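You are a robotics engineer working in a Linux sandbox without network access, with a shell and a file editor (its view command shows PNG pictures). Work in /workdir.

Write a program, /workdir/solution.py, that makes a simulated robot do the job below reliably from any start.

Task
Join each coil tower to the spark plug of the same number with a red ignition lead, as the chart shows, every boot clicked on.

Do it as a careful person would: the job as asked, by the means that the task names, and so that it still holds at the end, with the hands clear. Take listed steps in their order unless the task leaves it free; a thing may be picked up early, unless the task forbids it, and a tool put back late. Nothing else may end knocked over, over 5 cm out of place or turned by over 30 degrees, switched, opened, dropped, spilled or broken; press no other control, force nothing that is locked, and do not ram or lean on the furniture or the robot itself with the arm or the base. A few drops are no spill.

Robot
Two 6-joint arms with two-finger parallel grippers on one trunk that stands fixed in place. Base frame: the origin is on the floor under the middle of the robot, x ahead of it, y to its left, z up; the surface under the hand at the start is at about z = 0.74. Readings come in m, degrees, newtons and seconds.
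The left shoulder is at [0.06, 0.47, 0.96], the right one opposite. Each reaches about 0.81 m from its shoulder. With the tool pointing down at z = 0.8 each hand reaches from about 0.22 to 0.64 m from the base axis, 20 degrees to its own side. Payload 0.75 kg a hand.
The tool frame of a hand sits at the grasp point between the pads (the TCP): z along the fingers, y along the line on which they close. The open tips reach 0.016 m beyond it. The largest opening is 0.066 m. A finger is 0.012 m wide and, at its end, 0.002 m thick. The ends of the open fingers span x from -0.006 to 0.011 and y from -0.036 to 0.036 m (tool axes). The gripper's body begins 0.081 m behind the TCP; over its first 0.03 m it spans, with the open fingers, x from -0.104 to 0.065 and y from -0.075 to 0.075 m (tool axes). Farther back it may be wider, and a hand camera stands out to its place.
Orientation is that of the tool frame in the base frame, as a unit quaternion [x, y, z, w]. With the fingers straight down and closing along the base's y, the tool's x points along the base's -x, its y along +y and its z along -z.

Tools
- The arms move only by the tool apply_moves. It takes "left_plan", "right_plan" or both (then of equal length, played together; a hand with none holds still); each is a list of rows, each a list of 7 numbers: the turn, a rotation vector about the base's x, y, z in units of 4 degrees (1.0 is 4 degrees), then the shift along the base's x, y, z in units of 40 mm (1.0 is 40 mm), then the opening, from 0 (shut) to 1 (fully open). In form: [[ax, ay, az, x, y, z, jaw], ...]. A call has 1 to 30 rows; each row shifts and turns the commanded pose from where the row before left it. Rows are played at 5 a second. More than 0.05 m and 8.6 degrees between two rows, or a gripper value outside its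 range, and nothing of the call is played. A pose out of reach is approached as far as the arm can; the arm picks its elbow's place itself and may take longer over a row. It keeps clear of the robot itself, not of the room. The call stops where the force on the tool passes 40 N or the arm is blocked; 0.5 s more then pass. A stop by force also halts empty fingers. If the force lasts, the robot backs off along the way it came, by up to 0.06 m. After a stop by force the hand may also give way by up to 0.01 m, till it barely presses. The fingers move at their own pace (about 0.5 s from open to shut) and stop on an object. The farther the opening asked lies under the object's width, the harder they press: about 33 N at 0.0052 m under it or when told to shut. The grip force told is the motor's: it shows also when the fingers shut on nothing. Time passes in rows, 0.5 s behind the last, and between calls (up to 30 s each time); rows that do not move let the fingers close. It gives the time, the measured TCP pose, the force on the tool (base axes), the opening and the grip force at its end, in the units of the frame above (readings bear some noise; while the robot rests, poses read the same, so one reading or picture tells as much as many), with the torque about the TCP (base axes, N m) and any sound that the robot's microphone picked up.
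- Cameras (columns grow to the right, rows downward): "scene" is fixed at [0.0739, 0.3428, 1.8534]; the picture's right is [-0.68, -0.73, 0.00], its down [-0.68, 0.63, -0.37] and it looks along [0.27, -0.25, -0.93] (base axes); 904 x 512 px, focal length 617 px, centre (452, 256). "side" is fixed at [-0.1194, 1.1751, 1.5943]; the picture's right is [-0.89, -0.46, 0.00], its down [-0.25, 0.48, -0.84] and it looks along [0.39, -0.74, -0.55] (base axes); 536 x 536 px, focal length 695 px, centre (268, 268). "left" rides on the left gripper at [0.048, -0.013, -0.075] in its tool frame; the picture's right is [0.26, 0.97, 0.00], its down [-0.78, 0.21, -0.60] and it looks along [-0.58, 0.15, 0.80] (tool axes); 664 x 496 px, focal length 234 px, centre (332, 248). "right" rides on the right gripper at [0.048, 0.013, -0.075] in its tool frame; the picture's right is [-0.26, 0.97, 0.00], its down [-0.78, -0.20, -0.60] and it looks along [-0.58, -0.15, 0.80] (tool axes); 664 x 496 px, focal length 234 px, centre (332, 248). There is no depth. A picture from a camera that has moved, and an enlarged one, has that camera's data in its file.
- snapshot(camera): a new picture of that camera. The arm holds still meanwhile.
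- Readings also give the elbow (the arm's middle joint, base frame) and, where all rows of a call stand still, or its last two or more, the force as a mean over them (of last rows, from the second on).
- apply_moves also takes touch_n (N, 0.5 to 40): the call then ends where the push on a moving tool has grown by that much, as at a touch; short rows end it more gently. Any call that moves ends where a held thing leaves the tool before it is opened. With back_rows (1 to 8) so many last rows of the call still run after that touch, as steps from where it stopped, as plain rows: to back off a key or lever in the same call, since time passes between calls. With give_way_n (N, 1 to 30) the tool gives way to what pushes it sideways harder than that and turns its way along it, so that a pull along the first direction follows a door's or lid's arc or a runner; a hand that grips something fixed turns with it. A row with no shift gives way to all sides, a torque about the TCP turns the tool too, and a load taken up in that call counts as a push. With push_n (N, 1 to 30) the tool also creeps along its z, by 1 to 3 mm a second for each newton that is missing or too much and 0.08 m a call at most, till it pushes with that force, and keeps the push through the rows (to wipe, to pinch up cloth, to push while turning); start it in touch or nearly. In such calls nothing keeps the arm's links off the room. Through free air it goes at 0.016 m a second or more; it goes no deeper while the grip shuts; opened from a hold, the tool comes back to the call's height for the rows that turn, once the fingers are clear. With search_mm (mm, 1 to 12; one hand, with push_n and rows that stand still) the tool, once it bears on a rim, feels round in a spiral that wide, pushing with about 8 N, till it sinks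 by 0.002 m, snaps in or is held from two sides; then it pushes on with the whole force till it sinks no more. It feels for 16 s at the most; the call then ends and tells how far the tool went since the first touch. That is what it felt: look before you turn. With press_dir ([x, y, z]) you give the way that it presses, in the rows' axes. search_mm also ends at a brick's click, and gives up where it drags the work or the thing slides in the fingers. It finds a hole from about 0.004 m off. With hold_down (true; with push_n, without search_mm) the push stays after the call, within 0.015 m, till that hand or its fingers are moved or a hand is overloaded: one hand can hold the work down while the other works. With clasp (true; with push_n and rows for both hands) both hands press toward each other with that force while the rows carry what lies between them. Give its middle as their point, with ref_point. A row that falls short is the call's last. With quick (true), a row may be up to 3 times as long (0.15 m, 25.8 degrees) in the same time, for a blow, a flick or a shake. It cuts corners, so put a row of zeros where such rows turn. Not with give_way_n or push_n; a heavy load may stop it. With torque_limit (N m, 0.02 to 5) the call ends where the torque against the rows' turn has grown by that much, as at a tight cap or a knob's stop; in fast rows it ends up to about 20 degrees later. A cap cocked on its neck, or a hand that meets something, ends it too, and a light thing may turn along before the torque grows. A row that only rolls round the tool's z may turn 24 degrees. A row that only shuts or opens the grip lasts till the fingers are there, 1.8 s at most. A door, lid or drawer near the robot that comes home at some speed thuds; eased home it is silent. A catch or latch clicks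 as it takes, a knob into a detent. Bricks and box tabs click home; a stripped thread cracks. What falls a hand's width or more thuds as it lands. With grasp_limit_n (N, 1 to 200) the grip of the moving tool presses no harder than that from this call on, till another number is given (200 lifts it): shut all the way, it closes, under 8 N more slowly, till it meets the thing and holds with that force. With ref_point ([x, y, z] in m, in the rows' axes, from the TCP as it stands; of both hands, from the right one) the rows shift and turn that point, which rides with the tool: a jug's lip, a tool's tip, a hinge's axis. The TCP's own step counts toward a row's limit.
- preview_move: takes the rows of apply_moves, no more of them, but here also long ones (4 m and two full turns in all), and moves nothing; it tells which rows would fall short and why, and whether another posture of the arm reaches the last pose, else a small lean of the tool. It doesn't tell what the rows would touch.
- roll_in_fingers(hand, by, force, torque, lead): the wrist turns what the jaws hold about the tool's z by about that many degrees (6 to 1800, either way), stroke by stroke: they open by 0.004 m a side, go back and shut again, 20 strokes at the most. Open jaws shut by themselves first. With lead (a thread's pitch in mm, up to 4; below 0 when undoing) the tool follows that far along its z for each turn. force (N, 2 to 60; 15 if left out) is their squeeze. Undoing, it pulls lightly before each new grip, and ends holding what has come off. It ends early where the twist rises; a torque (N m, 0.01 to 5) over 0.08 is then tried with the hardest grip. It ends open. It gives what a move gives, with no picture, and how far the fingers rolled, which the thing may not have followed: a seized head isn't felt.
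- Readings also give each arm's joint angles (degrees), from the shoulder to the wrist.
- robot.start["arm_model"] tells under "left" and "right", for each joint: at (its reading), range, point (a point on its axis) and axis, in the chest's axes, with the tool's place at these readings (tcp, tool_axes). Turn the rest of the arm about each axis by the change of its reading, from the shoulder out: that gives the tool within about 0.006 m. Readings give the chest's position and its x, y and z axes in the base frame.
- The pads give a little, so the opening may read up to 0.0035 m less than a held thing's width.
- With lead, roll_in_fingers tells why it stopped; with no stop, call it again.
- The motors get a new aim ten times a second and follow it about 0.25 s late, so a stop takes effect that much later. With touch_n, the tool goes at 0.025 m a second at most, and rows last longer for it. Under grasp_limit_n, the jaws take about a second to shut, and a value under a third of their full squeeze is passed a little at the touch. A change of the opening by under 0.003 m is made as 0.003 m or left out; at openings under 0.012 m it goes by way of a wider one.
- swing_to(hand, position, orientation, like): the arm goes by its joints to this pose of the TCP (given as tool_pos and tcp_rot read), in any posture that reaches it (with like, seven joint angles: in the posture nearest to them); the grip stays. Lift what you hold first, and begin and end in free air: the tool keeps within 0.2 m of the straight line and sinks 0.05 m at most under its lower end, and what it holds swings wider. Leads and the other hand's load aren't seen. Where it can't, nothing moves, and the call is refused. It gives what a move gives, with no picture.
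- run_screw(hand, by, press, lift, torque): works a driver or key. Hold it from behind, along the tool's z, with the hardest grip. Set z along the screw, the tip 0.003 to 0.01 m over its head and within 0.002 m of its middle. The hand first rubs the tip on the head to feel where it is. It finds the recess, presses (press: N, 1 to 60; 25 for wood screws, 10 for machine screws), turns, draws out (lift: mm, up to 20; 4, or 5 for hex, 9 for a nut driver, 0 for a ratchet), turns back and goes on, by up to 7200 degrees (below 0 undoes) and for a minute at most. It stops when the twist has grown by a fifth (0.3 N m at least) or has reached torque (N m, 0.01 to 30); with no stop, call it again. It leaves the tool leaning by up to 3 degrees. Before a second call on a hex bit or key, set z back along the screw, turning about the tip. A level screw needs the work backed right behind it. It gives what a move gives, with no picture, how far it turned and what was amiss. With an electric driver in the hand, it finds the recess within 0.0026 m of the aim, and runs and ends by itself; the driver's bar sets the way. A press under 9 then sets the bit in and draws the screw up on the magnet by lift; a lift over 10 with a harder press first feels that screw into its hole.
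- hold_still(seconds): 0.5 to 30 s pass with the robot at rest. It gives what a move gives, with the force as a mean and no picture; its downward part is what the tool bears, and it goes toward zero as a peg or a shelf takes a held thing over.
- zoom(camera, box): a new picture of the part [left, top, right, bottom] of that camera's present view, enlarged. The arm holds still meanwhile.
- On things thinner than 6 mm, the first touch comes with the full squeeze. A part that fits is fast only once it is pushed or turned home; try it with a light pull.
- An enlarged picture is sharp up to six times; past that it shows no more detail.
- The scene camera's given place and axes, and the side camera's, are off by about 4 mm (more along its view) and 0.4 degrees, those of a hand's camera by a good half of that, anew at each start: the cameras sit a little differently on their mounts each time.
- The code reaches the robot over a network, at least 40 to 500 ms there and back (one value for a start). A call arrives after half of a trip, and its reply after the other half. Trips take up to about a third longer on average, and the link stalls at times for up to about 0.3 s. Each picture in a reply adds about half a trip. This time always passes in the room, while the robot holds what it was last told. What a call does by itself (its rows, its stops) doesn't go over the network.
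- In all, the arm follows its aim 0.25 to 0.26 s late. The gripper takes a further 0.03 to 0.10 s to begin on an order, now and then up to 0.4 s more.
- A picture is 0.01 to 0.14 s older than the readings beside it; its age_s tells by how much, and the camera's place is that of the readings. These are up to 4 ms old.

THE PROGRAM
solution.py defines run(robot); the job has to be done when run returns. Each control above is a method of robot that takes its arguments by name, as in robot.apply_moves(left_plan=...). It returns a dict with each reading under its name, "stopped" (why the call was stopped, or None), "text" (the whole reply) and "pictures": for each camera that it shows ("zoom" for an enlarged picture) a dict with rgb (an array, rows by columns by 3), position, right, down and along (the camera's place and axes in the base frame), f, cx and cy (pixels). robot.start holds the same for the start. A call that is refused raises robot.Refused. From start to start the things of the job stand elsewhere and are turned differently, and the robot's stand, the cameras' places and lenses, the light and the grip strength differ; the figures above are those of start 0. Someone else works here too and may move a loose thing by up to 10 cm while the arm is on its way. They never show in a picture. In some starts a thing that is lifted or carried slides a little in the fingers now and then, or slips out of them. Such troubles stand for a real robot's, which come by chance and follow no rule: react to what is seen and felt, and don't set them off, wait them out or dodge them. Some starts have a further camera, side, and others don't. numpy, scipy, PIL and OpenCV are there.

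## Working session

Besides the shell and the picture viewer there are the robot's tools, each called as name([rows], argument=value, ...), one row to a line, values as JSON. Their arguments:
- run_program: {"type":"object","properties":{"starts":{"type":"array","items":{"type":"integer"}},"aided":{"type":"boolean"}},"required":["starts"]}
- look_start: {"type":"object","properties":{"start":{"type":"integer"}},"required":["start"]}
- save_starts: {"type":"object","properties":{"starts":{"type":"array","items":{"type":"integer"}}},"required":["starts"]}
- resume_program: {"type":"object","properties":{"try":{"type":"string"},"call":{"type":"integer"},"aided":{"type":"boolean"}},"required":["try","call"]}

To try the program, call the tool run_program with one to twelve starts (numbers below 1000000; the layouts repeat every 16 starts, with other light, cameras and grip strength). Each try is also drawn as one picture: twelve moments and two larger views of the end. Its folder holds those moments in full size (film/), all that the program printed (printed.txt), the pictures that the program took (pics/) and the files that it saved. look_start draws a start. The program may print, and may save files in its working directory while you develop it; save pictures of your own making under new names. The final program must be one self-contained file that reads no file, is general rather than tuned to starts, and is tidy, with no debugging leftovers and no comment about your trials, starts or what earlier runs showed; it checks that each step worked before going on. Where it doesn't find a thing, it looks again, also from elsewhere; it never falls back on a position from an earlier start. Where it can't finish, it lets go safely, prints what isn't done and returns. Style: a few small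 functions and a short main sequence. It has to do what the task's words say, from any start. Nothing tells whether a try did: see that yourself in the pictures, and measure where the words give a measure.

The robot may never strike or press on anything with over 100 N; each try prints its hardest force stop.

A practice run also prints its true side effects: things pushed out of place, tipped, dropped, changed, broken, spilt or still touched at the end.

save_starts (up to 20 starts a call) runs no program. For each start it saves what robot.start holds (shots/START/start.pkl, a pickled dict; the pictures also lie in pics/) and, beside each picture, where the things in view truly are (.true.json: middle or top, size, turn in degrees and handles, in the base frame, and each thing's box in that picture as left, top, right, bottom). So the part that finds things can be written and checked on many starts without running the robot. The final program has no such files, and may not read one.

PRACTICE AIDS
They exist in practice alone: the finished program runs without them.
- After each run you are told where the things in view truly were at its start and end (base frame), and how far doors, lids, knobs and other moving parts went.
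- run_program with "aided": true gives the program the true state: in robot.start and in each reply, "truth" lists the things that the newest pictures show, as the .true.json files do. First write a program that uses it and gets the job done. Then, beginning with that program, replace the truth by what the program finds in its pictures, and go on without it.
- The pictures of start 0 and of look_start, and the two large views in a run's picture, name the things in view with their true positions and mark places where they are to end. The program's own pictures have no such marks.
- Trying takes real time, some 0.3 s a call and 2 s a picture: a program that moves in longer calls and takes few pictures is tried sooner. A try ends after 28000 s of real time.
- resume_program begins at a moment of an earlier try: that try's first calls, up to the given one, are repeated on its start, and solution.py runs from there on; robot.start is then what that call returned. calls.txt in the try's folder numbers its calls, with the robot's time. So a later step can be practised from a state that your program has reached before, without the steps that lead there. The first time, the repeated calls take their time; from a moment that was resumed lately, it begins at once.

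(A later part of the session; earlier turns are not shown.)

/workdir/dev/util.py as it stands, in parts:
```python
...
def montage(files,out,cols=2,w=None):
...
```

```bash
cd /workdir && cat src/60_plan.py src/70_steps.py
```

```text
# ---------------------------------------------------------------- planning

def filled(*spans):
    return np.array(list(product(*[np.linspace(low, high, 2 + int((high - low) / 12)) for low, high in spans]))) * MM


GRIPPER = np.concatenate([filled((-22, 22), (-75, 75), (-100, -68)), filled((-104, -55), (-23, 23), (-150, -98)),
                          filled((35, 65), (-25, 25), (-95, -70)), filled((-22, 25), (-44, 44), (-68, -45)),
                          filled((-12, 14), (-33, 33), (-45, -15)), filled((-2, 8), (-22, 22), (-15, 14))])
RIG_BOXES = [[(24, 110), (-205, 205), (-60, -41)], [(84, 500), (-205, 205), (-60, 72)], [(52, 84), (-195, -10), (-60, 46)],
             [(28, 84), (20, 190), (-60, 51)], [(-2, 52), (-176, 171), (-60, 6)]]
STAND = np.array([0.18, 0, 0.835])

# held is the boot's pose in the tool's frame; back is how far behind the boot's end its lead is taken.
Grasp = namedtuple("Grasp", "hand boot tool held back seats")


def hover_pose(tool):
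    return frame([0, 0, 0.055] + 0.015 * unit(tool[:3, 0] * [1, 1, 0])) @ tool


def fits(hand, rig, tool, margin=0.01):
    """Whether a hand can take a pose and keep clear of the rig, its boots and the robot's stand."""
    if not (0.22 < hand.stretch(tool) < REACH + 0.01 - margin and abs(hand.twist(tool)) < 150):
        return False
    boxes = np.array(RIG_BOXES + [[(-35, 30), (post.y - 10, post.y + 10), (-60, 10)] for post in rig.posts if post.booted]) * MM
    points = place(tool, GRIPPER)
    local = place(inv(rig.pose), points)
    apart = np.maximum(boxes[:, None, :, 0] - local, local - boxes[:, None, :, 1]).clip(0)
    return min(norm(apart, axis=-1).min(), (points - STAND)[:, ::2].max(1).min()) > margin


def trailing_yaw(way):
    """How far a boot is turned ahead on a way to the left, so that its lead trails and stays on the table."""
    return 40 * np.clip(way / 0.2, -1, 1)


def flat(pose):
    return np.r_[pose[:2, 3], np.radians(yaw_of(pose[:3, 0]))]


def grasp_options(view, boot):
    """Yields (cost, spot, back) for places on a boot and on its lead where the fingers might close."""
    spot = ahead(boot.pose, -boot.kind.hold)
    beside = view.at(view.layers, laid(lattice((-8, 0, 8), (-21, -17, -14, 14, 17, 21)), flat(spot)[None]))
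    across = view.at(view.layers, laid(lattice(range(-30, 0, 4), [0]), flat(boot.pose)[None]))
    yield 4 * (1 - beside[..., GREEN_SHARE].mean()) + 8 * across[..., RED_SHARE].mean(), spot, 0
    *_, (paths, _) = view.follow(boot, 0.26)
    for index in range(6, 36, 3):
        (x, y, _), way = paths[0, index], paths[0, index - 2, :2] - paths[0, index + 2, :2]
        spot = frame([x, y, TABLE + 0.009], heading(yaw_of(way)))
        beside = view.at(view.layers, laid(lattice((-8, 0, 8), (-24, -19, -14, -9, 9, 14, 19, 24)), flat(spot)[None]))
        doubt = view.at(view.toll, paths[:1, :index + 3, :2]).mean()
        yield 1.2 + 4 * index * STEP + 8 * (1 - beside[..., GREEN_SHARE].mean()) + 4 * doubt, spot, index * STEP


def choose_grasp(hands, rig, view, boot, post, chance):
    """The best grasp on a boot or its lead: one by which it can be seated on the post, else one to lay it elsewhere."""
    options = []
    for (cost, spot, back), hand, flip, pitch, roll in product(
            grasp_options(view, boot), hands, (0, 180), (PITCH, FAR_PITCH, 10, 0, -15), (0, -10, 10, -22, 22)):
        tool = grasp_pose(spot @ frame(axes=heading(flip)), pitch, roll)
        level = inv(grasp_pose(frame(axes=heading(flip)), pitch))
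        held = ahead(level, back + boot.kind.length if back else boot.kind.hold)
        straight = post and hand in post.biases and not back and not flip and pitch >= PITCH and abs(roll) <= 10
        lean = post.lean(hand, held) / MOST_LEAN if straight else np.inf
        cost += 0.3 * lean ** 4 if lean <= 1 else 1.3
        cost += flip / 400 + abs(pitch - (0 if flip else PITCH)) / 100 + abs(roll) / 80 + chance()
        options.append((cost, Grasp(hand, boot, tool, held, back, lean <= 1)))
    for cost, grasp in sorted(options, key=lambda option: option[0]):
        if fits(grasp.hand, rig, grasp.tool) and fits(grasp.hand, rig, hover_pose(grasp.tool), 0.005):
            note("grasp", cost, grasp)  # DEV
            return grasp
    raise Trouble("the boot is not to be had")


def choose_place(rig, view, grasp, post, anchor, chance):
    """The tool's pose for laying a boot where it lies free and a hand that serves its post can take it up.
    anchor is the post that holds the lead's other end, if any."""
    kind, giver, old = grasp.boot.kind, grasp.hand, grasp.boot.pose[:2, 3]
    taker = giver if grasp.back or giver in post.biases else post.hand
    points = np.array(list(product(np.arange(0.27, 0.5, 0.015), np.arange(-0.45, 0.46, 0.015))))
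    if grasp.back:
        way = unit(old - points)
        spots = np.c_[points + way * (grasp.back + kind.length), np.arctan2(way[:, 1], way[:, 0])]
        costs = 10 * (grasp.back + kind.length + 0.06 - norm(old - points, axis=1)).clip(0)
    else:
        spots = np.c_[np.repeat(points + [kind.hold, 0], 7, 0), np.tile(np.radians(np.arange(-45, 46, 15)), len(points))]
        points = np.repeat(points, 7, 0)
        costs = 0.5 * np.abs(spots[:, 2] - np.radians(trailing_yaw(spots[:, 1] - old[1]))) + 8 * (0.44 - spots[:, 0]).clip(0)
    for width, weight in ((24, 5), (40, 1.5)):
        ground = laid(lattice(np.linspace(-kind.length / MM - 5, 10, 12), np.linspace(-width, width, 13)), spots)
        costs += weight * (1 - view.at(view.layers, ground)[..., GREEN_SHARE].mean(1))
    costs += norm(spots[:, :2] - old, axis=1) * 0.5 + 20 * (0.08 - view.at(view.table, spots[:, None, :2])[:, 0]).clip(0)
    if anchor:
        costs += 30 * (norm(points - anchor.pose[:2, 3], axis=1) - 0.7 * (LEAD_LENGTH - grasp.back)).clip(0)
    fallback = None
    for x, y, yaw in spots[np.argsort(costs + [0.3 * chance() for _ in costs])]:
        boot = frame([x, y, TABLE + kind.radius], heading(np.degrees(yaw)))
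        tools = (leaning(boot, lean, grasp.held) for lean in (0, -12, 12, -24, 24))
        tool = next((tool for tool in tools if fits(giver, rig, tool, 0.015)), None)
        if tool is not None and fits(taker, rig, boot @ inv(usual_hold(kind)), 0.025):
            return tool
        fallback = tool if fallback is None else fallback
    if fallback is None:
        raise Trouble("there is no room to lay the boot down")
    return fallback


def choose_lead(hands, rig, view, chance):
    """The next pair of posts, and the boot to begin with. The pairs are shared out so that few boots
    have to change hands; those that do go early, but after what lies in front of the rig."""
    if not view.boots:
        raise Trouble("no loose boot is to be seen")
    pairs, sides = rig.open_pairs(), np.sort([boot.pose[1, 3] for boot in view.boots])
    givers = [hands[int(side.mean() < 0)] for side in np.array_split(np.repeat(sides, len(pairs)), len(pairs))]
    efforts = np.array([[max((hand not in post.biases) + post.distance(hand) ** 4 for post in pair.values())
                         for pair in pairs] for hand in givers])
    options = []
    for row, column in zip(*linear_sum_assignment(efforts)):
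        side = givers[row].side
        boot = min(view.boots, key=lambda boot: side * boot.pose[1, 3] + (side * boot.pose[1, 3] < 0) * 2 + 0.05 * chance())
        urgency = efforts[row, column] + 20 * max(0, 0.23 - side * rig.local(boot.pose)[1]) + chance()
        options.append((urgency, pairs[column], boot))
    return max(options, key=lambda option: option[0])[1:]


# ---------------------------------------------------------------- handling a boot

CARRY_HEIGHT, CLEAR_DEPTH, THREADED = 0.845, -0.08, 0.0065
WIDE, LOOSE, LEAD_GRIP = 0.036, 0.03, 0.0003


def find_boot(hand, boot):
    """A boot's exact pose, seen from the hand over it. It may lie up on other leads."""
    shape, half = boot_shape(boot.kind), boot.kind.length / 2
    middle = ahead(boot.pose, -half)
    picture, hidden = hand.look(middle[:3, 3], 1.8)
    leads, found = cv2.blur(colour_layers(picture)[..., RED_SHARE], (11, 11)) > 0.1, []
    for height, pitch in product((0, 0.013, 0.026, 0.039), (-14, 0, 14)):
        poses = pose_grid(raised(middle, height) @ frame(axes=heading(0, pitch)), 0.03 * np.eye(3)[:2], 2.5 * MM, range(-14, 15, 7))
        found.append(search(shape, ahead(poses, half), picture, hidden | leads, picture.f / 80, 80))
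    found.sort(key=lambda option: -option[1])
    fit = max((refine(shape, pose, [(picture, hidden)], [0.01] * 4 + [8, 6], None, (12, 8, 5, 3)) for pose, _ in found[:3]),
              key=lambda fit: fit.share)
    note("fit", "lying", shape, boot.pose, found[0][1], fit, picture, hidden)  # DEV
    if fit.share < 0.55:
        raise Trouble("the boot is not where it was seen")
    return fit.pose


def find_held(hand, kind, held):
    """A held boot's exact pose in the tool's frame."""
    shape, guess, pad = boot_shape(kind, hand.opening), hand.pose @ held, place(hand.pose, PAD)
    picture, hidden = hand.look(place(guess, [-kind.length / 2, 0, 0]), 2.5)
    tilted = [frame(pad, turn(guess[:3, 1] * np.radians(angle))) @ frame(-pad) @ guess for angle in range(-18, 19, 3)]
    poses = np.concatenate([pose_grid(pose, [guess[:3, 0] * 0.014, guess[:3, 2] * 0.008], MM) for pose in tilted])
    pose, score = search(shape, poses, picture, hidden, picture.f / 130, 150)
    fit = refine(shape, pose, [(picture, hidden)], [4 * MM, MM, 3 * MM, 0.01, 4, 1.5])
    note("fit", "held", shape, guess, score, fit, picture, hidden)  # DEV
    if fit.share < 0.5:
        raise Trouble("the boot does not lie right in the fingers")
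    return inv(hand.pose) @ fit.pose


def pick(rig, grasp):
    hand, boot, tool = grasp.hand, grasp.boot, grasp.tool
    hand.bias, hand.jaw = rig.bias_near(hand, tool), WIDE / FULL_OPENING
    hand.come_over(hover_pose(tool))
    hand.move(hover_pose(tool), 0.02)
    if not grasp.back:
        tool = find_boot(hand, boot) @ inv(boot.pose) @ tool
        if not fits(hand, rig, tool, 0):
            raise Trouble("the boot lies out of the hand's way")
    hand.touch_down(tool)
    note("pose", "down", hand, tool)  # DEV
    hand.grip(0)
    hand.rise(CARRY_HEIGHT)
    note("pose", "lifted", hand, tool)  # DEV
    thinnest, thickest = (LEAD_GRIP, 0.009) if grasp.back else (0.008, 2 * boot.kind.radius + 0.002)
    if not thinnest < hand.opening < thickest:
        raise Trouble("the grasp failed")


def drawn_back(rig, pose):
    """A pose brought straight back from among the posts or from beside the rig."""
    return frame(rig.pose[:3, 0] * min(0, CLEAR_DEPTH - rig.local(pose)[0])) @ pose


def carry(rig, grasp, goal, anchored):
    """Takes a boot round the rig's corner and along its front, to a place over a goal."""
    hand, goal = grasp.hand, raised(goal, CARRY_HEIGHT - goal[2, 3])
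    corner = drawn_back(rig, hand.pose)
    way = goal[:3, 3] - corner[:3, 3]
    axes = heading(trailing_yaw(way[1]) - yaw_of((goal @ grasp.held)[:3, 0])) @ goal[:3, :3]
    route = [frame(corner[:3, 3] + share * way, axes) for share in (0.1, 0.7)]
    if anchored or grasp.back or not all(fits(hand, rig, pose, 0) for pose in route):
        route = [corner]
    for pose in route + [goal]:
        hand.move(pose, 0.02)


def release(hand):
    hand.grip(LOOSE)
    hand.move(hand.pose @ frame([0, 0, -0.045]), 0.01)
    hand.jaw = 1.0


def aim(hand, rig, post, held):
    """Brings a boot close before its post and corrects the hand's bias from the view past it."""
    hand.move(frame([0, -0.008 * hand.side, 0]) @ post.tool_for(hand, held, -0.025), 0.008)
    picture, hidden = hand.look(place(post.pose, [0, 0, 0.005]), 2.5)
    hidden |= cover(boot_shape(post.kind), hand.pose @ held, picture, 6)
    fit = refine(rig.shape(), rig.pose, [(picture, hidden)], [3 * MM] * 3 + [0.3] * 3)
    note("aim", rig, post, fit, picture, hidden)  # DEV
    if fit.share > 0.35:
        hand.align(fit.pose, rig.pose)


def push_home(hand, post, held):
    """Presses a boot along its post ever harder, till it has clicked, has missed the post or slides in the fingers."""
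    axis = post.pose[:3, 0]
    hand.snapped, depths = False, [post.depth(hand.pose @ held)] * 2
    with suppress(Trouble):
        for force in range(2, 46, 2):
            last = hand.snapped
            hand.exert((force - 2 * last) * axis, (depths[-1] - depths[-2]) * axis)
            note("push", force, hand, post, held)  # DEV
            depths.append(post.depth(hand.pose @ held))
            if last or (force >= 10 and depths[-1] < THREADED) or depths[-1] > post.kind.seat + 0.01:
                break
    post.booted = hand.snapped or post.depth(hand.pose @ held) > THREADED
    with suppress(Trouble):
        hand.exert(0 * axis)
    note("push", 0, hand, post, held)  # DEV
    post.clicked = hand.snapped


def seat(hand, rig, post, held):
    for _ in range(3):
        hand.bias = post.biases[hand]
        hand.move(post.tool_for(hand, held, -0.07), 0.01)
        held = find_held(hand, post.kind, held)
        aim(hand, rig, post, held)
        for depth in (-0.012, -0.006, 0, 0.005):
            hand.move(post.tool_for(hand, held, depth), 0.004)
        push_home(hand, post, held)
        if post.booted:
            return
    raise Trouble(f"the boot does not go onto {post}")


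def press_on(post):
    """Takes a boot that has stuck on its post by the tail, where it cannot slide, and presses it home."""
    hand, held = post.hand, ahead(usual_hold(post.kind), post.kind.length - post.kind.hold + 0.003)
    tool = post.tool_for(hand, held, post.kind.seat - 0.007)
    hand.bias, hand.jaw = post.biases[hand], LOOSE / FULL_OPENING
    hand.come_over(tool @ frame([0, 0, -0.045]))
    for height in (0.045, 0.02, 0.008, 0.001):
        hand.move(tool @ frame([0, 0, -height]), 0.01)
    hand.grip(0)
    push_home(hand, post, held)
    release(hand)


def set_down(hand, rig):
    """After a mishap: brings what the hand still holds down to the table, clear of the rig."""
    hand.rise(TABLE + POST_HEIGHT)
    hand.move(drawn_back(rig, hand.pose), 0.015)
    hand.touch_down(raised(hand.pose, TABLE + 0.022 - hand.pose[2, 3]))


def withdraw(hand, rig):
    """Leaves a hand empty and parked, whatever it was doing."""
    if hand.jaw == 0 and hand.opening > LEAD_GRIP:
        with suppress(Trouble):
            set_down(hand, rig)
    for _ in range(3):
        with suppress(Trouble):
            if hand.jaw == 0:
                release(hand)
            return hand.park()
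```

```bash
cd /workdir && cat src/90_main.py dev/full.py dev/logger.py; cat dev/tr.sh dev/mon.py dev/calls.py dev/lib.py; ls runs | tail -20
```

```text
# ---------------------------------------------------------------- the job

STRAY_COST, PATIENCE = 20, 12


def quarters(robot, camera):
    lens = Picture(robot.start["pictures"][camera])
    return [(enlarged(robot, camera, lens, lens.size * middle, 2), False) for middle in product((0.25, 0.75), repeat=2)]


def peek(hand, rig):
    """A hand's view of the table round its end of the rig."""
    spot = place(rig.pose, [0.06, 0.24 * hand.side, -POST_HEIGHT])
    tool = tool_pose(spot + [-0.1, 0, 0.2], 0, 15)
    hand.bias, hand.jaw = rig.bias_near(hand, tool), 1.0
    hand.come_over(tool)
    view = hand.look(spot, 1.5)
    hand.park()
    return view


def survey(robot, hands, rig):
    """A map of the table. Where boots are missing, the hands fill in what the rig hides, and other cameras look."""
    wanted, maps = sum(not post.booted for post in rig.posts), []
    for camera in fixed_cameras(robot):
        views = quarters(robot, camera)
        maps.append(Overview(views, rig))
        if len(maps[-1].boots) < wanted and camera == "scene":
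            maps.append(Overview(views + [peek(hand, rig) for hand in hands], rig))
        if len(maps[-1].boots) >= wanted:
            break
    note("view", max(maps, key=lambda view: min(wanted, len(view.boots))), robot)  # DEV
    return max(maps, key=lambda view: min(wanted, len(view.boots)))


def partner(rig, view, post):
    """The loose boot on the lead that hangs from a post, and whether that is beyond doubt."""
    count = sum(not other.booted for other in rig.posts if other.kind is post.kind)
    own, other = ([boot for boot in view.boots if (boot.kind is post.kind) == same] for same in (True, False))
    if not other:
        raise Trouble("the lead's other end is not to be seen")
    ends = [Boot(post.kind, ahead(post.pose, post.kind.seat))] + own
    costs = np.array([view.links(end, other) for end in ends])
    rest = np.minimum(costs[1:], STRAY_COST) - STRAY_COST
    stray = STRAY_COST * (3 if len(other) > count else 1)
    totals = []
    for index, cost in enumerate([*costs[0], stray]):
        others = rest[:, np.arange(len(other)) != index]
        totals.append(cost + others[linear_sum_assignment(others)].sum())
    note("partner", view, ends, other, costs, totals)  # DEV
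    best = int(np.argmin(totals[:-1]))
    return other[best], np.delete(totals, best).min() > totals[best] + 4


def move_boot(hands, rig, view, boot, post, anchor, chance, sure=True):
    """Seats a boot on its post, or lays it where that can be done next. Gives where it was let go."""
    grasp = choose_grasp(hands, rig, view, boot, post if sure else None, chance)
    hand = grasp.hand
    goal = post.tool_for(hand, grasp.held, -0.07) if grasp.seats else choose_place(rig, view, grasp, post, anchor, chance)
    pick(rig, grasp)
    carry(rig, grasp, goal, anchor)
    if grasp.seats:
        seat(hand, rig, post, grasp.held)
    else:
        hand.touch_down(goal)
    release(hand)
    hand.park()
    return goal @ grasp.held


def begin_lead(robot, hands, rig, chance):
    """Seats the first boot of a lead."""
    view = survey(robot, hands, rig)
    pair, boot = choose_lead(hands, rig, view, chance)
    post = pair[boot.kind.name]
    for _ in range(4):
        spot = move_boot(hands, rig, view, boot, post, None, chance)
        if post.booted:
            return
        view = survey(robot, hands, rig)
        boot = min(view.boots, key=lambda boot: norm(gap(boot.pose, spot)[:2]) + (boot.kind is not post.kind), default=None)
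        if boot is None or boot.kind is not post.kind:
            raise Trouble("the boot that was laid down is not to be seen")


def finish_lead(robot, hands, rig, anchor, chance):
    """Moves the loose boot of the lead that hangs from a post."""
    post = next(post for post in rig.posts if post.number == anchor.number and post is not anchor)
    view = survey(robot, hands, rig)
    boot, sure = partner(rig, view, anchor)
    move_boot(hands, rig, view, boot, post, anchor, chance, sure)


def advance(robot, hands, rig, chance):
    """Does the next step of the job."""
    stuck = [post for post in rig.posts if post.booted and not post.clicked]
    anchors = [post for pair in rig.open_pairs() for post in pair.values() if post.booted]
    if not rig.posts:
        rig.find(robot, hands)
    elif not rig.posts[0].number:
        rig.read(hands)
    elif stuck:
        press_on(stuck[0])
    elif anchors:
        finish_lead(robot, hands, rig, anchors[0], chance)
    else:
        begin_lead(robot, hands, rig, chance)


def run(robot):
    hands, rig = [Hand(robot, name) for name in ("left", "right")], Rig()
    random, scores = np.random.default_rng(0), []
    while True:
        for hand in hands:
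            withdraw(hand, rig)
        rig.check(robot)
        scores.append(sum(1 + bool(post.number) + post.booted + post.clicked for post in rig.posts))
        missing = [str(post) for post in rig.posts if not post.clicked] if rig.posts else ["any post"]
        idle = len(scores) - 1 - int(np.argmax(scores))
        if not missing or idle == PATIENCE:
            break
        try:
            advance(robot, hands, rig, lambda: random.normal(0, 0.15 * max(0, idle - 1)))
        except Trouble as trouble:
            print(trouble)
    print("Not done: no boot is clicked onto " + ", ".join(missing) if missing else "All four leads are clicked on.")
def paint(o):
    L = o.layers; grid = np.mgrid[:520, :1040].transpose(1, 2, 0) * CELL + CORNER; im = np.zeros((520, 1040, 3), np.uint8)
    for p, h in o.views[::-1]:
        px = p.pixels(np.dstack([grid, np.full(grid.shape[:2], LEAD_LEVEL)])); m = p.holds(px, -1); im[m] = sample(p.rgb, px)[m][:, ::-1]
    c = lambda p: tuple(int(v) for v in np.round((np.asarray(p)[:2] - CORNER) / CELL)[::-1])
    for b in o.boots: cv2.arrowedLine(im, c(place(b.pose, [-b.kind.length, 0, 0])), c(b.pose[:3, 3]), (255, 255, 0) if b.kind is GREY else (0, 255, 255), 1)
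    return im, c
def crop(im): return np.ascontiguousarray(im[::-1, ::-1][130:500, 120:-120])
S = {'boots': []}
def note2(what, *a):
    if what == 'boot': S['boots'].append(f'{a[0].name[0]}{a[2].max():.2f}')
    if what == 'view':
        view, robot = a; im, c = paint(view)
        print('\nVIEW', dbg(crop(im), 'view'), 'call', len(robot.log), 't', robot.log[-1][2].get('time_s'), ' '.join(S['boots']), 'views', len(view.views), 'chk', *S.get('chk', [])); S['boots'] = []; S['chk'] = []
    if what == 'partner':
        view, ends, other, costs, totals = a; im, c = paint(view)
        for i, e in enumerate(ends):
            j = np.argmin(totals[:-1]) if i == 0 else costs[i].argmin()
            cv2.polylines(im, [np.array([c(q) for q in view.dev[id(e), j]])], False, (255, 255, 255) if i == 0 else (255, 0, 0), 1)
            if i == 0: n = (len(view.dev[id(e), j]) - 1) * STEP
        print('partner', dbg(crop(im), 'partner'), np.round(costs[0], 1), 'totals', np.round(np.array(totals) - min(totals), 1), 'len', round(n, 3))
    if what == 'check' and (a[0].booted or a[1] > .2): S.setdefault('chk', []).append(f"{'+' if a[0].booted else '-'}{a[1]:.2f}")
    if what == 'grasp':
        cost, g = a; print('grasp', g.hand.name, g.boot.kind.name, 'cost', round(cost, 2), 'seats', g.seats, 'back', round(g.back, 3), np.round(g.boot.pose[:2, 3], 3), ypr(g.tool @ DOWN), 'stretch', round(g.hand.stretch(g.tool), 3))
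    if what == 'fit':
        tag, shape, guess, score, fit, pic, hid = a
        print(tag, dbg(draw(shape, fit.pose, pic, hid), tag), round(score, 2), round(fit.share, 2), rel(guess, fit.pose))
    if what == 'pose':
        tag, h, goal = a; print(tag, len(h.robot.log), rel(goal @ DOWN, h.pose @ DOWN) if tag == 'down' else '', 'z', round(h.pose[2, 3], 4), 'w', h.opening, h.reading('force'))
    if what == 'aim':
        rig, post, fit, pic, hid = a; P = frame([0, post.y * MM, 0])
        print('aim', dbg(draw(rig.shape(), fit.pose, pic, hid), 'aim'), post, round(fit.share, 2), rel(rig.pose @ P, fit.pose @ P))
    if what == 'push':
        f, h, post, held = a; B = inv(post.pose) @ h.pose @ held
        print('  push', len(h.robot.log), f, np.round(B[:3, 3] * 1000, 1), ypr(B), h.reading('force'), h.opening, h.reply.get('heard') or '')
def experiment(robot): real_run(robot)
def experiment(robot):
    import sys, io
    out, sys.stdout = sys.stdout, io.StringIO()
    try: real_run(robot)
    finally:
        text, sys.stdout = sys.stdout.getvalue(), out
        open('trace.txt', 'w').write(text)
        keep = [l[:60] for l in text.split('\n') if l and not l.lstrip().startswith(('sight', 'VIEW', 'grasp ', 'lying', 'down', 'lifted', 'held', 'aim', 'push', 'partner'))]
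        print('views', text.count('VIEW'), 'snaps', text.count(' snap'), '|', ' | '.join(keep[-12:]))
        import re
        print('snap at', *[m for m in re.findall(r'push \d+ (\d+) .* snap', text)], '| held by tail', text.count('PRESS_ON'))
_press_on = press_on
def press_on(post): print('PRESS_ON', post); _press_on(post)


import pickle, time
np.set_printoptions(precision=4, suppress=True, linewidth=200)
class Logged:
    def __init__(s, robot):
        s.r, s.start, s.Refused, s.log = robot, robot.start, robot.Refused, []
    def __getattr__(s, name):
        def call(**kw):
            r = getattr(s.r, name)(**kw)
            s.log.append((name, kw, {k: v for k, v in r.items() if k != 'pictures'}))
            if r.get('stopped'): print('STOP', len(s.log), r['stopped'])
            return r
        return call
    def save(s): pickle.dump((s.log, {k: v for k, v in s.start.items() if k != 'pictures'}), open('log.pkl', 'wb'))
def ypr(T):
    e = Rotation.from_matrix(T[:3, :3]).as_euler('ZXY', degrees=True); return np.round([e[0], -e[2], e[1]], 1)
def show(h, tag=''):
    print(tag, len(h.robot.log), h.name, 't', h.reply['time_s'], h.pose[:3, 3], ypr(h.pose @ DOWN), 'F', h.reading('force'), 'w', h.opening, h.reading('joint angles'))
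def dump(im, name): cv2.imwrite(name, im)
def draw(parts,T,pic,hid=None,im=None,gamma=.7):
    if im is None: im=np.ascontiguousarray((255*(pic.rgb/255)**gamma).astype(np.uint8)[:,:,::-1])
    e=outline(parts,T,pic,hid)
    if len(e.points):
        t,w=match(e,T,pic,pic.blurred(.8),3);J,m=misfit(T,pic,e,t)
        for q,a,b in zip(pic.pixels(place(T,e.points[:,:3])),w,m): cv2.circle(im,tuple(np.round(q).astype(int)),1,(0,255,255) if a>.3 and abs(b)<1.2 else (255,0,255),-1)
    return im
def run(robot):
    robot = Logged(robot)
    try: experiment(robot)
    finally: robot.save()
N = [0]
def rel(A, B):
    D = inv(A) @ B; return f'{np.round(D[:3, 3] * 1000, 1)} {ypr(D)}'
def dbg(im, tag):
    N[0] += 1; cv2.imwrite(f'd{N[0]:03d}_{tag}.jpg', im); return N[0]
def note(what, *a):
    if what == 'sight':
        y, fit, scores, pic, hid, rig, h = a; P = frame([0, y * MM, 0])
        print('sight', dbg(draw(rig.shape(), fit.pose, pic, hid), 'sight'), y, round(fit.share, 2), rel(rig.pose @ P, fit.pose @ P), np.round(list(scores.values()), 2), np.round(h.bias[:3] * 1000, 1), np.round(np.degrees(h.bias[3:]), 1), ypr(h.pose @ DOWN))
    else: note2(what, *a)
#!/bin/sh
grep -v "^  push\|^sight\|^$" /workdir/runs/$1*/trace.txt | sed 's/ t None//; s/ views . chk.*//; s/  */ /g' | cut -c1-${2:-130}
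import sys,glob; sys.path.insert(0,'/workdir/dev'); import util
run=glob.glob(f'/workdir/runs/{sys.argv[1]}*')[0]; pat=sys.argv[2].split(','); cols=int(sys.argv[3]); w=int(sys.argv[4])
fs=sorted({f for p in pat for f in glob.glob(f'{run}/d*{p}*.jpg')})
if len(sys.argv)>5: fs=fs[int(sys.argv[5]):int(sys.argv[6])]
util.montage(fs,'/workdir/pics/m.png',cols,w)
exec(open('/workdir/dev/lib.py').read())
run=glob.glob(f'/workdir/runs/{sys.argv[1]}*')[0]; log,st=pickle.load(open(run+'/log.pkl','rb'))
for i in range(int(sys.argv[2]),min(len(log),int(sys.argv[3]))+1):
    n,kw,r=log[i-1]
    if n!='apply_moves': print(i,n); continue
    h='left' if 'left_plan' in kw else 'right'; T=frame(r[h+'_tool_pos'],Rotation.from_quat(r[h+'_tcp_rot']).as_matrix())
    print(i,h[0],r['time_s'],len(kw[h+'_plan']),T[:3,3],ypr(T@DOWN).round(),'w',r[h+'_gripper_width'],'F',r[h+'_force'],kw.get('push_n',''),r['stopped'] or '',r.get('heard') or '')
import sys,glob,pickle,json,time; sys.path.insert(0,'/workdir/dev')
exec(''.join(open(f).read() for f in sorted(glob.glob('/workdir/src/*.py'))))
import util
np.set_printoptions(precision=3,suppress=True,linewidth=200)
def bgr(pic,gamma=.7): return np.ascontiguousarray((255*(pic.rgb/255)**gamma).astype(np.uint8)[:,:,::-1])
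def draw(parts,T,pic,hid=None,im=None,gamma=.7):
    if im is None: im=bgr(pic,gamma)
    e=outline(parts,T,pic,hid)
    if len(e.points):
        t,w=match(e,T,pic,pic.blurred(.8),3);J,m=misfit(T,pic,e,t)
        for q,a,b in zip(pic.pixels(place(T,e.points[:,:3])),w,m): cv2.circle(im,tuple(np.round(q).astype(int)),1,(0,255,255) if a>.3 and abs(b)<1.2 else (255,0,255),-1)
    return im
def pic(f): return Picture(util.load(f))
def ypr(T):
    e=Rotation.from_matrix(T[:3,:3]).as_euler('ZXY',degrees=True); return np.array([e[0],-e[2],e[1]])
018_start21
019_start21
020_start16
021_start21
022_start16
023_start16
024_start21
025_start16
026_start32
026_start36
026_start38
026_start41
027_start48
027_start49
027_start51
027_start54
027_start58
027_start60
027_start62
027_start63
```

```bash
cd /workdir && dev/tr.sh 027_start48 150 | head -150
```

```text
VIEW 12 call 38 t1.00 t1.00 t1.00 t1.00 p0.99 p0.98 p0.90 p0.83
grasp right tower cost 1.3 seats False back 0 [ 0.489 -0.125] [-22.5 22. 0. ] stretch 0.512
lying 13 0.82 0.93 [-0.5 2.9 1.2] [ 3.8 -0.1 -0. ]
down 44 [-0.9 -2.2 -0.8] [ 0.5 -0.1 0.1] z 0.7583 w 0.0356 [-6.3 -4.8 7. ]
lifted 46 z 0.8244 w 0.0187 [ 0.2 0. -3.9]
VIEW 14 call 60 t1.00 t1.00 p1.00 t1.00 p1.00 t1.00 p0.99 p0.90
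grasp left tower cost 0.0 seats True back 0 [0.448 0.062] [30. 22. 0.] stretch 0.549
lying 15 0.82 0.86 [2.4 1.6 2.2] [ 3.5 0.1 -0.4]
down 66 [ 0.9 1.6 -0.9] [ 0.2 -0.1 0. ] z 0.7599 w 0.0363 [-6.5 8.1 4.9]
lifted 68 z 0.824 w 0.0187 [-0.3 0.1 -3.7]
held 16 0.66 0.79 [-0.7 0.5 0.7] [ 1.3 -0.5 -0. ]
aim 17 tower 4 0.64 [-0.1 -0.1 0.1] [ 0.1 -0.1 -0.1]
VIEW 18 call 99 t1.00 p1.00 t1.00 t1.00 p0.99 p0.95 p0.90
partner 19 [ 24.7 115.6 3.5 77.2] totals [ 39.2 130.1 0. 91.8 56.5] len 0.492
grasp right plug cost 1.48 seats True back 0 [ 0.456 -0.151] [-52.5 22. 0. ] stretch 0.523
lying 20 0.93 0.88 [ 0.5 -0.7 2. ] [-2.4 -1.7 -0. ]
down 105 [ 1.9 -2.4 3.7] [-0.1 0.3 -0.4] z 0.7643 w 0.0354 [-1.7 -1.9 5.1]
lifted 107 z 0.8277 w 0.0114 [ 0.1 0.5 -3.7]
held 21 0.73 0.82 [-3.9 -0.1 3.1] [ 0. 2.5 -0. ]
aim 22 plug 4 0.6 [-0.4 0.1 1. ] [ 0.1 -0.3 -0.1]
VIEW 23 call 142 t1.00 p1.00 t1.00 t1.00 p0.99 p0.90
grasp right tower cost 1.78 seats False back 0 [ 0.581 -0.172] [-22.5 30. 22. ] stretch 0.477
lying 24 0.8 0.89 [ 0.7 -0.1 1.2] [ 0.5 -1. 0. ]
down 148 [2.1 3.8 4. ] [ 0.4 -0.1 -0.3] z 0.7646 w 0.0359 [-3. -2. 2.2]
lifted 150 z 0.8269 w 0.0198 [-0.7 -0.1 -3.4]
VIEW 25 call 164 t1.00 t1.00 p1.00 t1.00 p0.99 p0.90
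grasp left tower cost 0.0 seats True back 0 [0.452 0.095] [52.5 22. 0. ] stretch 0.561
lying 26 0.82 0.84 [-0.8 -2.3 2. ] [-2.6 -8.4 -0.5]
down 170 [-1.2 -2.6 2.1] [-0.1 -0.6 -0.6] z 0.7648 w 0.0356 [-0.3 0.2 1. ]
lifted 172 z 0.8238 w 0.0187 [-1.1 -0.2 -4.3]
held 27 0.74 0.87 [ 3.4 -0. -2.1] [-0.2 2.2 0. ]
aim 28 tower 2 0.69 [-0. 0.2 -0.3] [-0.1 -0.2 0. ]
VIEW 29 call 203 t1.00 t1.00 p0.99 p0.90 p0.76
partner 30 [112.3 74.1 3.7] totals [126.6 88.6 0. 56.3] len 0.486
grasp right plug cost 0.93 seats True back 0 [ 0.444 -0.119] [-45. 22. 0.] stretch 0.527
lying 31 0.9 0.74 [-0.2 2. 2.1] [ 1.1 2.1 -0.1]
down 209 [ 0.8 -0.5 -0.1] [ 0. -0. 0.] z 0.7582 w 0.0352 [-2.1 -0.9 6.7]
lifted 211 z 0.7956 w 0.0121 [ 18.6 12.6 -25.6]
held 32 0.57 0.47 [-2.7 -0.4 -1.3] [-0.1 -0.4 -0. ]
the boot does not lie right in the fingers
VIEW 33 call 228 t1.00 t1.00 p0.99 p0.99 p0.90
partner 34 [76.1 4. 42.1] totals [90.1 0. 56.2 56. ] len 0.486
grasp left plug cost 0.01 seats True back 0 [ 0.454 -0.032] [-37.5 22. 0. ] stretch 0.533
lying 35 0.88 0.9 [-1.1 1.6 -0.6] [ 2.8 0.9 -0. ]
down 234 [ 1.3 -0.8 0. ] [0.2 0.2 0.1] z 0.7566 w 0.0359 [-5.8 9.5 7.6]
lifted 236 z 0.8198 w 0.0114 [-0.5 0.7 -3.4]
held 36 0.69 0.77 [-2.4 -0.1 -0.9] [-0.3 -1. -0. ]
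aim 37 plug 2 0.64 [ 0.3 -0. -0.8] [ 0. 0. -0.1]
VIEW 38 call 272 t1.00 t1.00 p0.99 p0.90
grasp left plug cost 0.28 seats True back 0 [0.607 0.306] [-30. 30. -10.] stretch 0.452
lying 39 0.93 0.88 [-0.1 -5.6 -1.2] [ 1.4 1.1 -0. ]
down 279 [ 0.1 -1.8 5.2] [-0.1 -0.1 -0.3] z 0.7598 w 0.0356 [-5.3 1.6 4.6]
lifted 281 z 0.831 w 0.0114 [ 0.1 -0.4 -4. ]
held 40 0.6 0.77 [ 1.5 -0. -3.5] [-0.2 -0.2 -0. ]
aim 41 plug 3 0.64 [ 0.3 -0.3 -0.2] [ 0.1 -0.1 0. ]
VIEW 42 call 322 t1.00 p0.99 t0.89
partner 43 [55.5 3. ] totals [70.5 0. 57. ] len 0.492
grasp left tower cost 1.3 seats True back 0 [0.423 0.202] [45. 22. 0.] stretch 0.448
lying 44 0.75 0.42 [ 8. 0.3 -0.6] [-1. 5.1 0. ]
the boot is not where it was seen
VIEW 45 call 332 t1.00 p0.99 t0.89
partner 46 [55.5 2.9] totals [70.3 0. 57.1] len 0.492
grasp left tower cost 1.3 seats True back 0 [0.423 0.202] [45. 22. 0.] stretch 0.448
lying 47 0.73 0.34 [ 9.6 -0.2 -1. ] [-0.9 12.1 0.2]
the boot is not where it was seen
VIEW 48 call 342 t1.00 p0.99 t0.89
partner 49 [55.1 3.1] totals [70.2 0. 56.9] len 0.492
grasp left tower cost 1.24 seats True back 0 [0.423 0.202] [45. 22. 10.] stretch 0.481
lying 50 0.77 0.62 [ 4.5 -0.3 2.3] [-1.4 0.6 0. ]
down 348 [1.4 1.9 2.8] [-0.2 0.2 0. ] z 0.7634 w 0.0354 [-2.8 -0.6 5.8]
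lifted 350 z 0.8248 w 0.02 [ 1.8 -1.4 -7. ]
held 51 0.74 0.69 [ 0. 0.6 -1.9] [ 1.2 -1. -0. ]
aim 52 tower 3 0.72 [-0.4 0. -0.2] [ 0. -0.1 0. ]
VIEW 53 call 380 t1.00 p0.99
grasp left tower cost 0.0 seats True back 0 [0.599 0.533] [-7.5 22. 0. ] stretch 0.451
lying 54 0.77 0.51 [ 23.5 28.9 -15.1] [-5.4 -5.4 -0.9]
the boot is not where it was seen
VIEW 55 call 392 t1.00 p0.99
grasp left tower cost 0.0 seats True back 0 [0.597 0.533] [-7.5 22. 0. ] stretch 0.45
lying 56 0.77 0.5 [ 24.4 29. -14.3] [-5.9 -3.8 -0.9]
the boot is not where it was seen
VIEW 57 call 404 t1.00 p0.99
grasp left tower cost -0.12 seats True back 0 [0.597 0.533] [-7.5 22. 0. ] stretch 0.45
lying 58 0.78 0.52 [ 25.1 29.2 -14.2] [-6. -3.6 -0.9]
the boot is not where it was seen
VIEW 59 call 416 t1.00 p0.99
grasp left tower cost -0.68 seats True back 0 [0.597 0.533] [-7.5 22. 0. ] stretch 0.45
lying 60 0.78 0.52 [ 24.7 29. -14.5] [-5.8 -4.2 -0.9]
the boot is not where it was seen
VIEW 61 call 428 t1.00 p0.99
grasp left tower cost -0.3 seats True back 0 [0.599 0.533] [-7.5 22. 10. ] stretch 0.442
lying 62 0.78 0.89 [ 0.4 -7.6 3. ] [-0.2 3.7 0. ]
down 435 [-0.4 0.1 1.5] [ 0.2 -0.2 0.1] z 0.7609 w 0.0356 [-8.2 0.3 6.6]
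lifted 437 z 0.8323 w 0.0196 [-0.5 0.2 -3.6]
held 63 0.75 0.82 [ 2.5 -0.2 -1.5] [-0.9 1.4 0. ]
aim 64 tower 1 0.75 [ 0.3 0.3 -0.2] [-0. -0.1 -0.1]
STOP 456 stopped in row 2 (left hand): the force on the tool passed its limit at 40 N (the readings are from after the stop); the commanded pose is no
VIEW 65 call 466 p1.00
partner 66 [3.7] totals [ 0. 56.3] len 0.492
grasp left plug cost 0.0 seats True back 0 [0.427 0.447] [52.5 22. 0. ] stretch 0.321
lying 67 0.9 0.84 [ 0.8 -2.2 3.3] [-1.8 1.1 0. ]
down 473 [ 2.1 -1.1 1.1] [ 0. 0.2 -0.3] z 0.7616 w 0.0361 [ 0.2 -0.2 1.9]
lifted 475 z 0.8351 w 0.0114 [-1.4 0.4 -4.8]
held 68 0.73 0.79 [-1. 0.2 -0.3] [ 0.2 -0.1 0. ]
aim 69 plug 1 0.77 [ 1.2 0.2 -0.5] [-0. 0.1 0.1]
All four leads are clicked on.
```

```bash
cd /workdir && python3 - <<'E'
import sys; sys.path.insert(0,'dev'); import util,glob
r='runs/027_start48/'
util.montage([glob.glob(r+f'd{n:03d}*')[0] for n in (44,47,50,54,62,32)],'pics/m.png',3,520)
E
python3 dev/calls.py 027_start48 206 226;  python3 dev/calls.py 027_start48 442 460 | cut -c1-150
```

```text
206 zoom
207 r 273.1 4 [ 0.421 -0.098  0.78 ] [-49.  22.   1.] w 0.0359 F [-1.9, -0.9, 2.3]   
208 r 274.6 4 [ 0.423 -0.102  0.765] [-49.  22.   1.] w 0.0359 F [0.2, 1.1, 1.4]   
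209 r 276.8 8 [ 0.423 -0.102  0.757] [-49.  22.   1.] w 0.0352 F [-2.1, -0.9, 6.7] 2  
210 r 277.9 1 [ 0.425 -0.102  0.757] [-49.  22.   1.] w 0.0117 F [-0.2, 0.9, 6.0]   
211 r 279.5 5 [ 0.428 -0.118  0.795] [-49.  23.  -3.] w 0.0121 F [18.6, 12.6, -25.6]   
212 r 280.4 1 [ 0.425 -0.115  0.806] [-50.  22.  -2.] w 0.0119 F [9.7, 7.9, -17.9]   
213 r 283.2 11 [ 0.425 -0.041  0.836] [-10.  18.  10.] w 0.0121 F [11.8, 1.7, -12.6]   
214 r 284.9 5 [ 0.429 -0.029  0.823] [-7. 21. 14.] w 0.0121 F [5.6, -11.3, -4.3]   
215 zoom
216 r 286.0 1 [ 0.429 -0.028  0.822] [-7. 21. 14.] w 0.0121 F [6.3, -11.5, -3.4]   
217 r 287.4 4 [ 0.422 -0.017  0.794] [-6. 22. 15.] w 0.0119 F [4.9, -9.7, 1.4]   
218 r 289.4 6 [ 0.419 -0.019  0.774] [-6. 21. 15.] w 0.0119 F [3.1, -8.2, 3.2]   
219 r 291.6 8 [ 0.419 -0.019  0.77 ] [-6. 21. 15.] w 0.0119 F [3.2, -9.3, 4.3] 2  
220 r 292.7 1 [0.396 0.001 0.769] [-3. 21. 16.] w 0.0301 F [0.1, -4.2, 2.8]   
221 r 294.3 5 [ 0.383 -0.013  0.796] [-4. 20. 15.] w 0.0299 F [5.1, 4.4, -3.8]   
222 r 296.3 7 [ 0.374 -0.005  0.916] [-3. 20. 14.] w 0.066 F [0.3, 0.4, -2.8]   
223 r 298.9 10 [ 0.067 -0.203  1.022] [-5. 10.  4.] w 0.066 F [-0.5, 4.1, 1.2]   
224 snapshot
225 zoom
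226 zoom
442 zoom
443 l 583.2 5 [0.453 0.189 0.794] [-3. 20.  4.] w 0.0196 F [-6.2, 3.6, 0.3]   
444 zoom
445 l 585.5 7 [0.471 0.188 0.798] [-3. 20.  3.] w 0.0196 F [-10.6, 3.8, 0.1]   
446 l 586.9 4 [0.476 0.19  0.8  ] [-3. 21.  2.] w 0.0196 F [-12.5, 1.1, -0.4]   
447 l 588.3 4 [0.485 0.191 0.799] [-3. 21.  3.] w 0.0196 F [-14.7, 0.4, 0.9]   
448 l 589.5 3 [0.49  0.192 0.8  ] [-3. 21.  3.] w 0.0196 F [-18.5, 0.3, 2.7]   
449 l 590.6 2 [0.494 0.195 0.801] [-3. 21.  2.] w 0.0196 F [-15.2, -1.2, -1.0]   
450 l 591.6 2 [0.498 0.196 0.801] [-2. 21.  3.] w 0.0196 F [-19.1, 1.1, 2.8]   
451 l 592.6 2 [0.501 0.196 0.801] [-2. 21.  3.] w 0.0196 F [-20.8, 0.4, 1.2]   
452 l 593.7 2 [0.504 0.196 0.801] [-2. 21.  3.] w 0.0196 F [-27.8, 3.8, 4.0]   
453 l 594.7 2 [0.505 0.196 0.801] [-2. 20.  3.] w 0.0196 F [-29.7, 3.8, 5.4]   
454 l 595.7 2 [0.507 0.196 0.8  ] [-2. 20.  3.] w 0.0194 F [-30.3, 3.4, 5.3]   
455 l 596.7 2 [0.509 0.195 0.8  ] [-2. 20.  3.] w 0.0196 F [-31.4, 2.1, 4.5]   snap
456 l 598.1 2 [0.508 0.196 0.8  ] [-2. 20.  3.] w 0.0194 F [-5.5, 2.0, 4.0]  stopped in row 2 (left hand): the force on the tool passed its limit at 4
457 l 599.1 2 [0.508 0.196 0.8  ] [-2. 20.  3.] w 0.0194 F [-4.1, 2.5, 4.4]   
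458 l 600.0 1 [0.504 0.19  0.799] [-2. 20.  3.] w 0.0306 F [-4.2, -1.1, 2.4]   
459 l 601.6 5 [0.491 0.193 0.831] [-2. 19.  3.] w 0.0293 F [3.7, -5.2, -5.6]   
460 l 603.2 5 [0.493 0.193 0.92 ] [-2. 20.  3.] w 0.066 F [-1.2, 0.1, -3.4]   
```

View /workdir/pics/m.png

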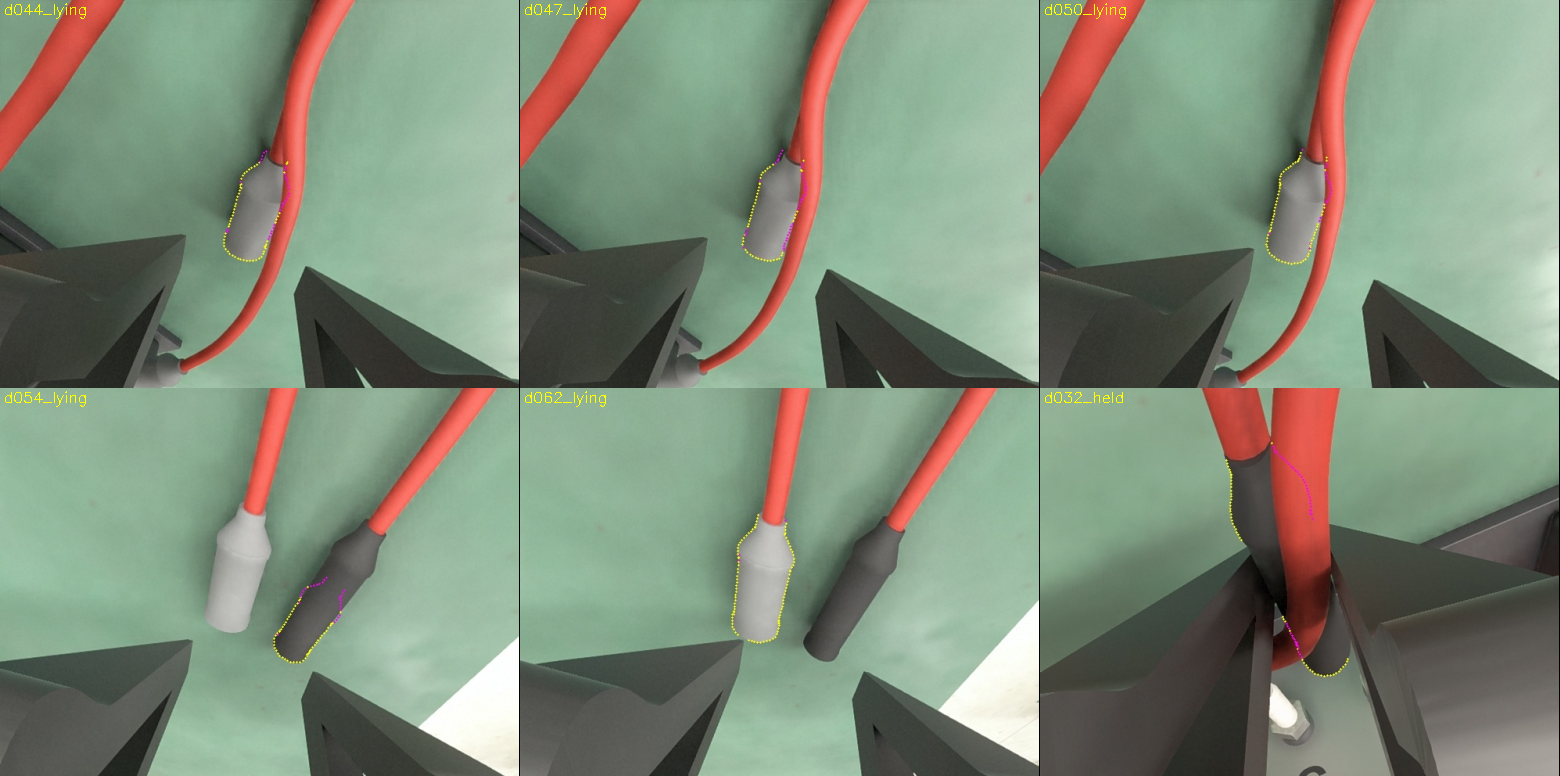

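```bash
cd /workdir && dev/tr.sh 027_start49 120 | grep -v "^down\|^aim\|^partner" | tail -60
```

```text
grasp right plug cost 0.0 seats True back 0 [ 0.436 -0.089] [-45. 22. 0.] stretch 0.548
lying 38 0.96 0.87 [2.2 1.5 0.8] [-0.6 -4.6 -0. ]
lifted 277 z 0.8228 w 0.011 [-0.5 1.2 -3.1]
held 39 0.66 0.83 [-2.6 -0.3 3.5] [-0.4 -0.8 -0. ]
VIEW 41 call 318 t 573.7 t1.00 t1.00 p0.96 p0.93 t1.00 t1.00 p0.96 p0.93 t0.82
grasp left tower cost 0.0 seats True back 0 [0.403 0.139] [60. 22. 0.] stretch 0.509
lying 43 0.8 0.81 [ 1.5 -3.7 5.4] [-3.7 -2.5 -0.5]
lifted 326 z 0.827 w 0.0189 [-0.7 -0.1 -3.3]
held 44 0.59 0.8 [2. 0.8 1.9] [ 1.5 2.2 -0.1]
VIEW 46 call 367 t 659.5 t1.00 p0.97 p0.94 t1.00 p0.97 p0.94 t0.83
grasp right tower cost 3.08 seats False back 0.036 [ 0.468 -0.258] [-39.5 22. 0. ] stretch 0.423
lifted 374 z 0.8277 w 0.0054 [ 3.7 0.9 -9.2]
STOP 377 stopped in row 4 (right hand): the force on the tool passed its limit at 40 N (the readings are from after the 
stopped in row 4 (right hand): the force on the tool passed its limit at 40 N (the readings are from after the stop); th
VIEW 47 call 390 t1.00 p0.94 p0.93 t0.49
grasp right tower cost 2.9 seats False back 0.09 [ 0.45 -0.246] [33.5 22. 0. ] stretch 0.244
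lifted 398 z 0.8381 w 0.0051 [ 0.2 -0.4 -4.2]
VIEW 48 call 411 t1.00 p0.94 t0.64 p0.61
grasp left tower cost 3.31 seats False back 0.162 [ 0.405 -0.241] [-127. 22. 10.] stretch 0.547
lifted 419 z 0.819 w 0.0051 [ 0.2 0.8 -5. ]
STOP 421 stopped in row 8 (left hand): the force on the tool passed its limit at 55 N (the readings are from after the s
stopped in row 8 (left hand): the force on the tool passed its limit at 55 N (the readings are from after the stop); the
VIEW 49 call 434 t1.00 t0.97 p0.93 p0.70
grasp right plug cost 0.25 seats True back 0 [ 0.439 -0.156] [-52.5 30. -10. ] stretch 0.547
lying 50 0.88 0.64 [5.4 0.8 5.5] [-1.5 6. 0.1]
lifted 442 z 0.8256 w 0.0 [ 0.9 0.6 -3.1]
the grasp failed
VIEW 51 call 451 t1.00 p0.93 t0.90 p0.68
grasp right plug cost 0.03 seats True back 0 [ 0.438 -0.162] [-60. 22. -0.] stretch 0.516
lying 52 0.87 0.74 [1. 4.3 5.1] [5.6 7.2 0.3]
lifted 459 z 0.8261 w 0.0107 [ 0.8 0.6 -4.2]
held 53 0.93 0.71 [ -9.5 -0. -10.7] [-0.2 -4.9 -0. ]
VIEW 55 call 493 t1.00 p0.93 t0.74
grasp right tower cost 2.68 seats True back 0 [ 0.431 -0.245] [-52.5 22. 0. ] stretch 0.434
lying 57 0.79 0.59 [0.3 1.2 1.8] [-0.3 -2.6 -0. ]
lifted 501 z 0.8284 w 0.005 [ 7.7 2.9 -6.8]
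the grasp failed
STOP 503 stopped in row 4 (right hand): the held thing left the tool; the commanded pose is now the measured one
VIEW 58 call 512 t1.00 p0.94 t0.84
grasp right tower cost 1.59 seats True back 0 [ 0.445 -0.266] [-52.5 30. 0. ] stretch 0.433
lying 60 0.79 0.59 [-1.5 3.1 1.6] [-4.4 -3.3 0.1]
lifted 520 z 0.8329 w 0.0 [-0.5 0.6 -2.8]
the grasp failed
VIEW 61 call 529 t1.00 p0.93 t0.87
grasp right tower cost 1.73 seats True back 0 [ 0.448 -0.266] [-52.5 30. 0. ] stretch 0.435
lying 63 0.81 0.64 [2.1 2.2 0.1] [-0.6 -0.4 0.1]
lifted 537 z 0.832 w 0.0186 [-0.3 0.2 -4.8]
held 64 0.55 0.64 [-2.9 0.1 -4.4] [-1. 12.6 0.2]
held 66 0.92 0.74 [ 0.1 -0.1 -0.7] [ 0.1 -0.3 0. ]
VIEW 68 call 581 t1.00 p0.93
grasp right tower cost 0.03 seats True back 0 [ 0.548 -0.392] [22.5 22. 0. ] stretch 0.402
lying 69 0.8 0.85 [ 2.9 -2. 1.3] [ 1.7 -1.7 0. ]
lifted 590 z 0.8299 w 0.0187 [-0.2 -1.5 -3.5]
held 70 0.72 0.77 [ 0.2 -0.3 0.9] [-0.6 0.4 0. ]
VIEW 72 call 623 p0.99
grasp right plug cost 0.0 seats True back 0 [ 0.411 -0.231] [-52.5 22. 0. ] stretch 0.433
lying 74 0.96 0.86 [2.3 1. 1.6] [-1. 2.4 0. ]
lifted 631 z 0.8296 w 0.011 [ 0.2 0.3 -4.4]
held 75 0.68 0.74 [-3.2 -0.3 -0.6] [-0.3 -1. -0. ]
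All four leads are clicked on.
```

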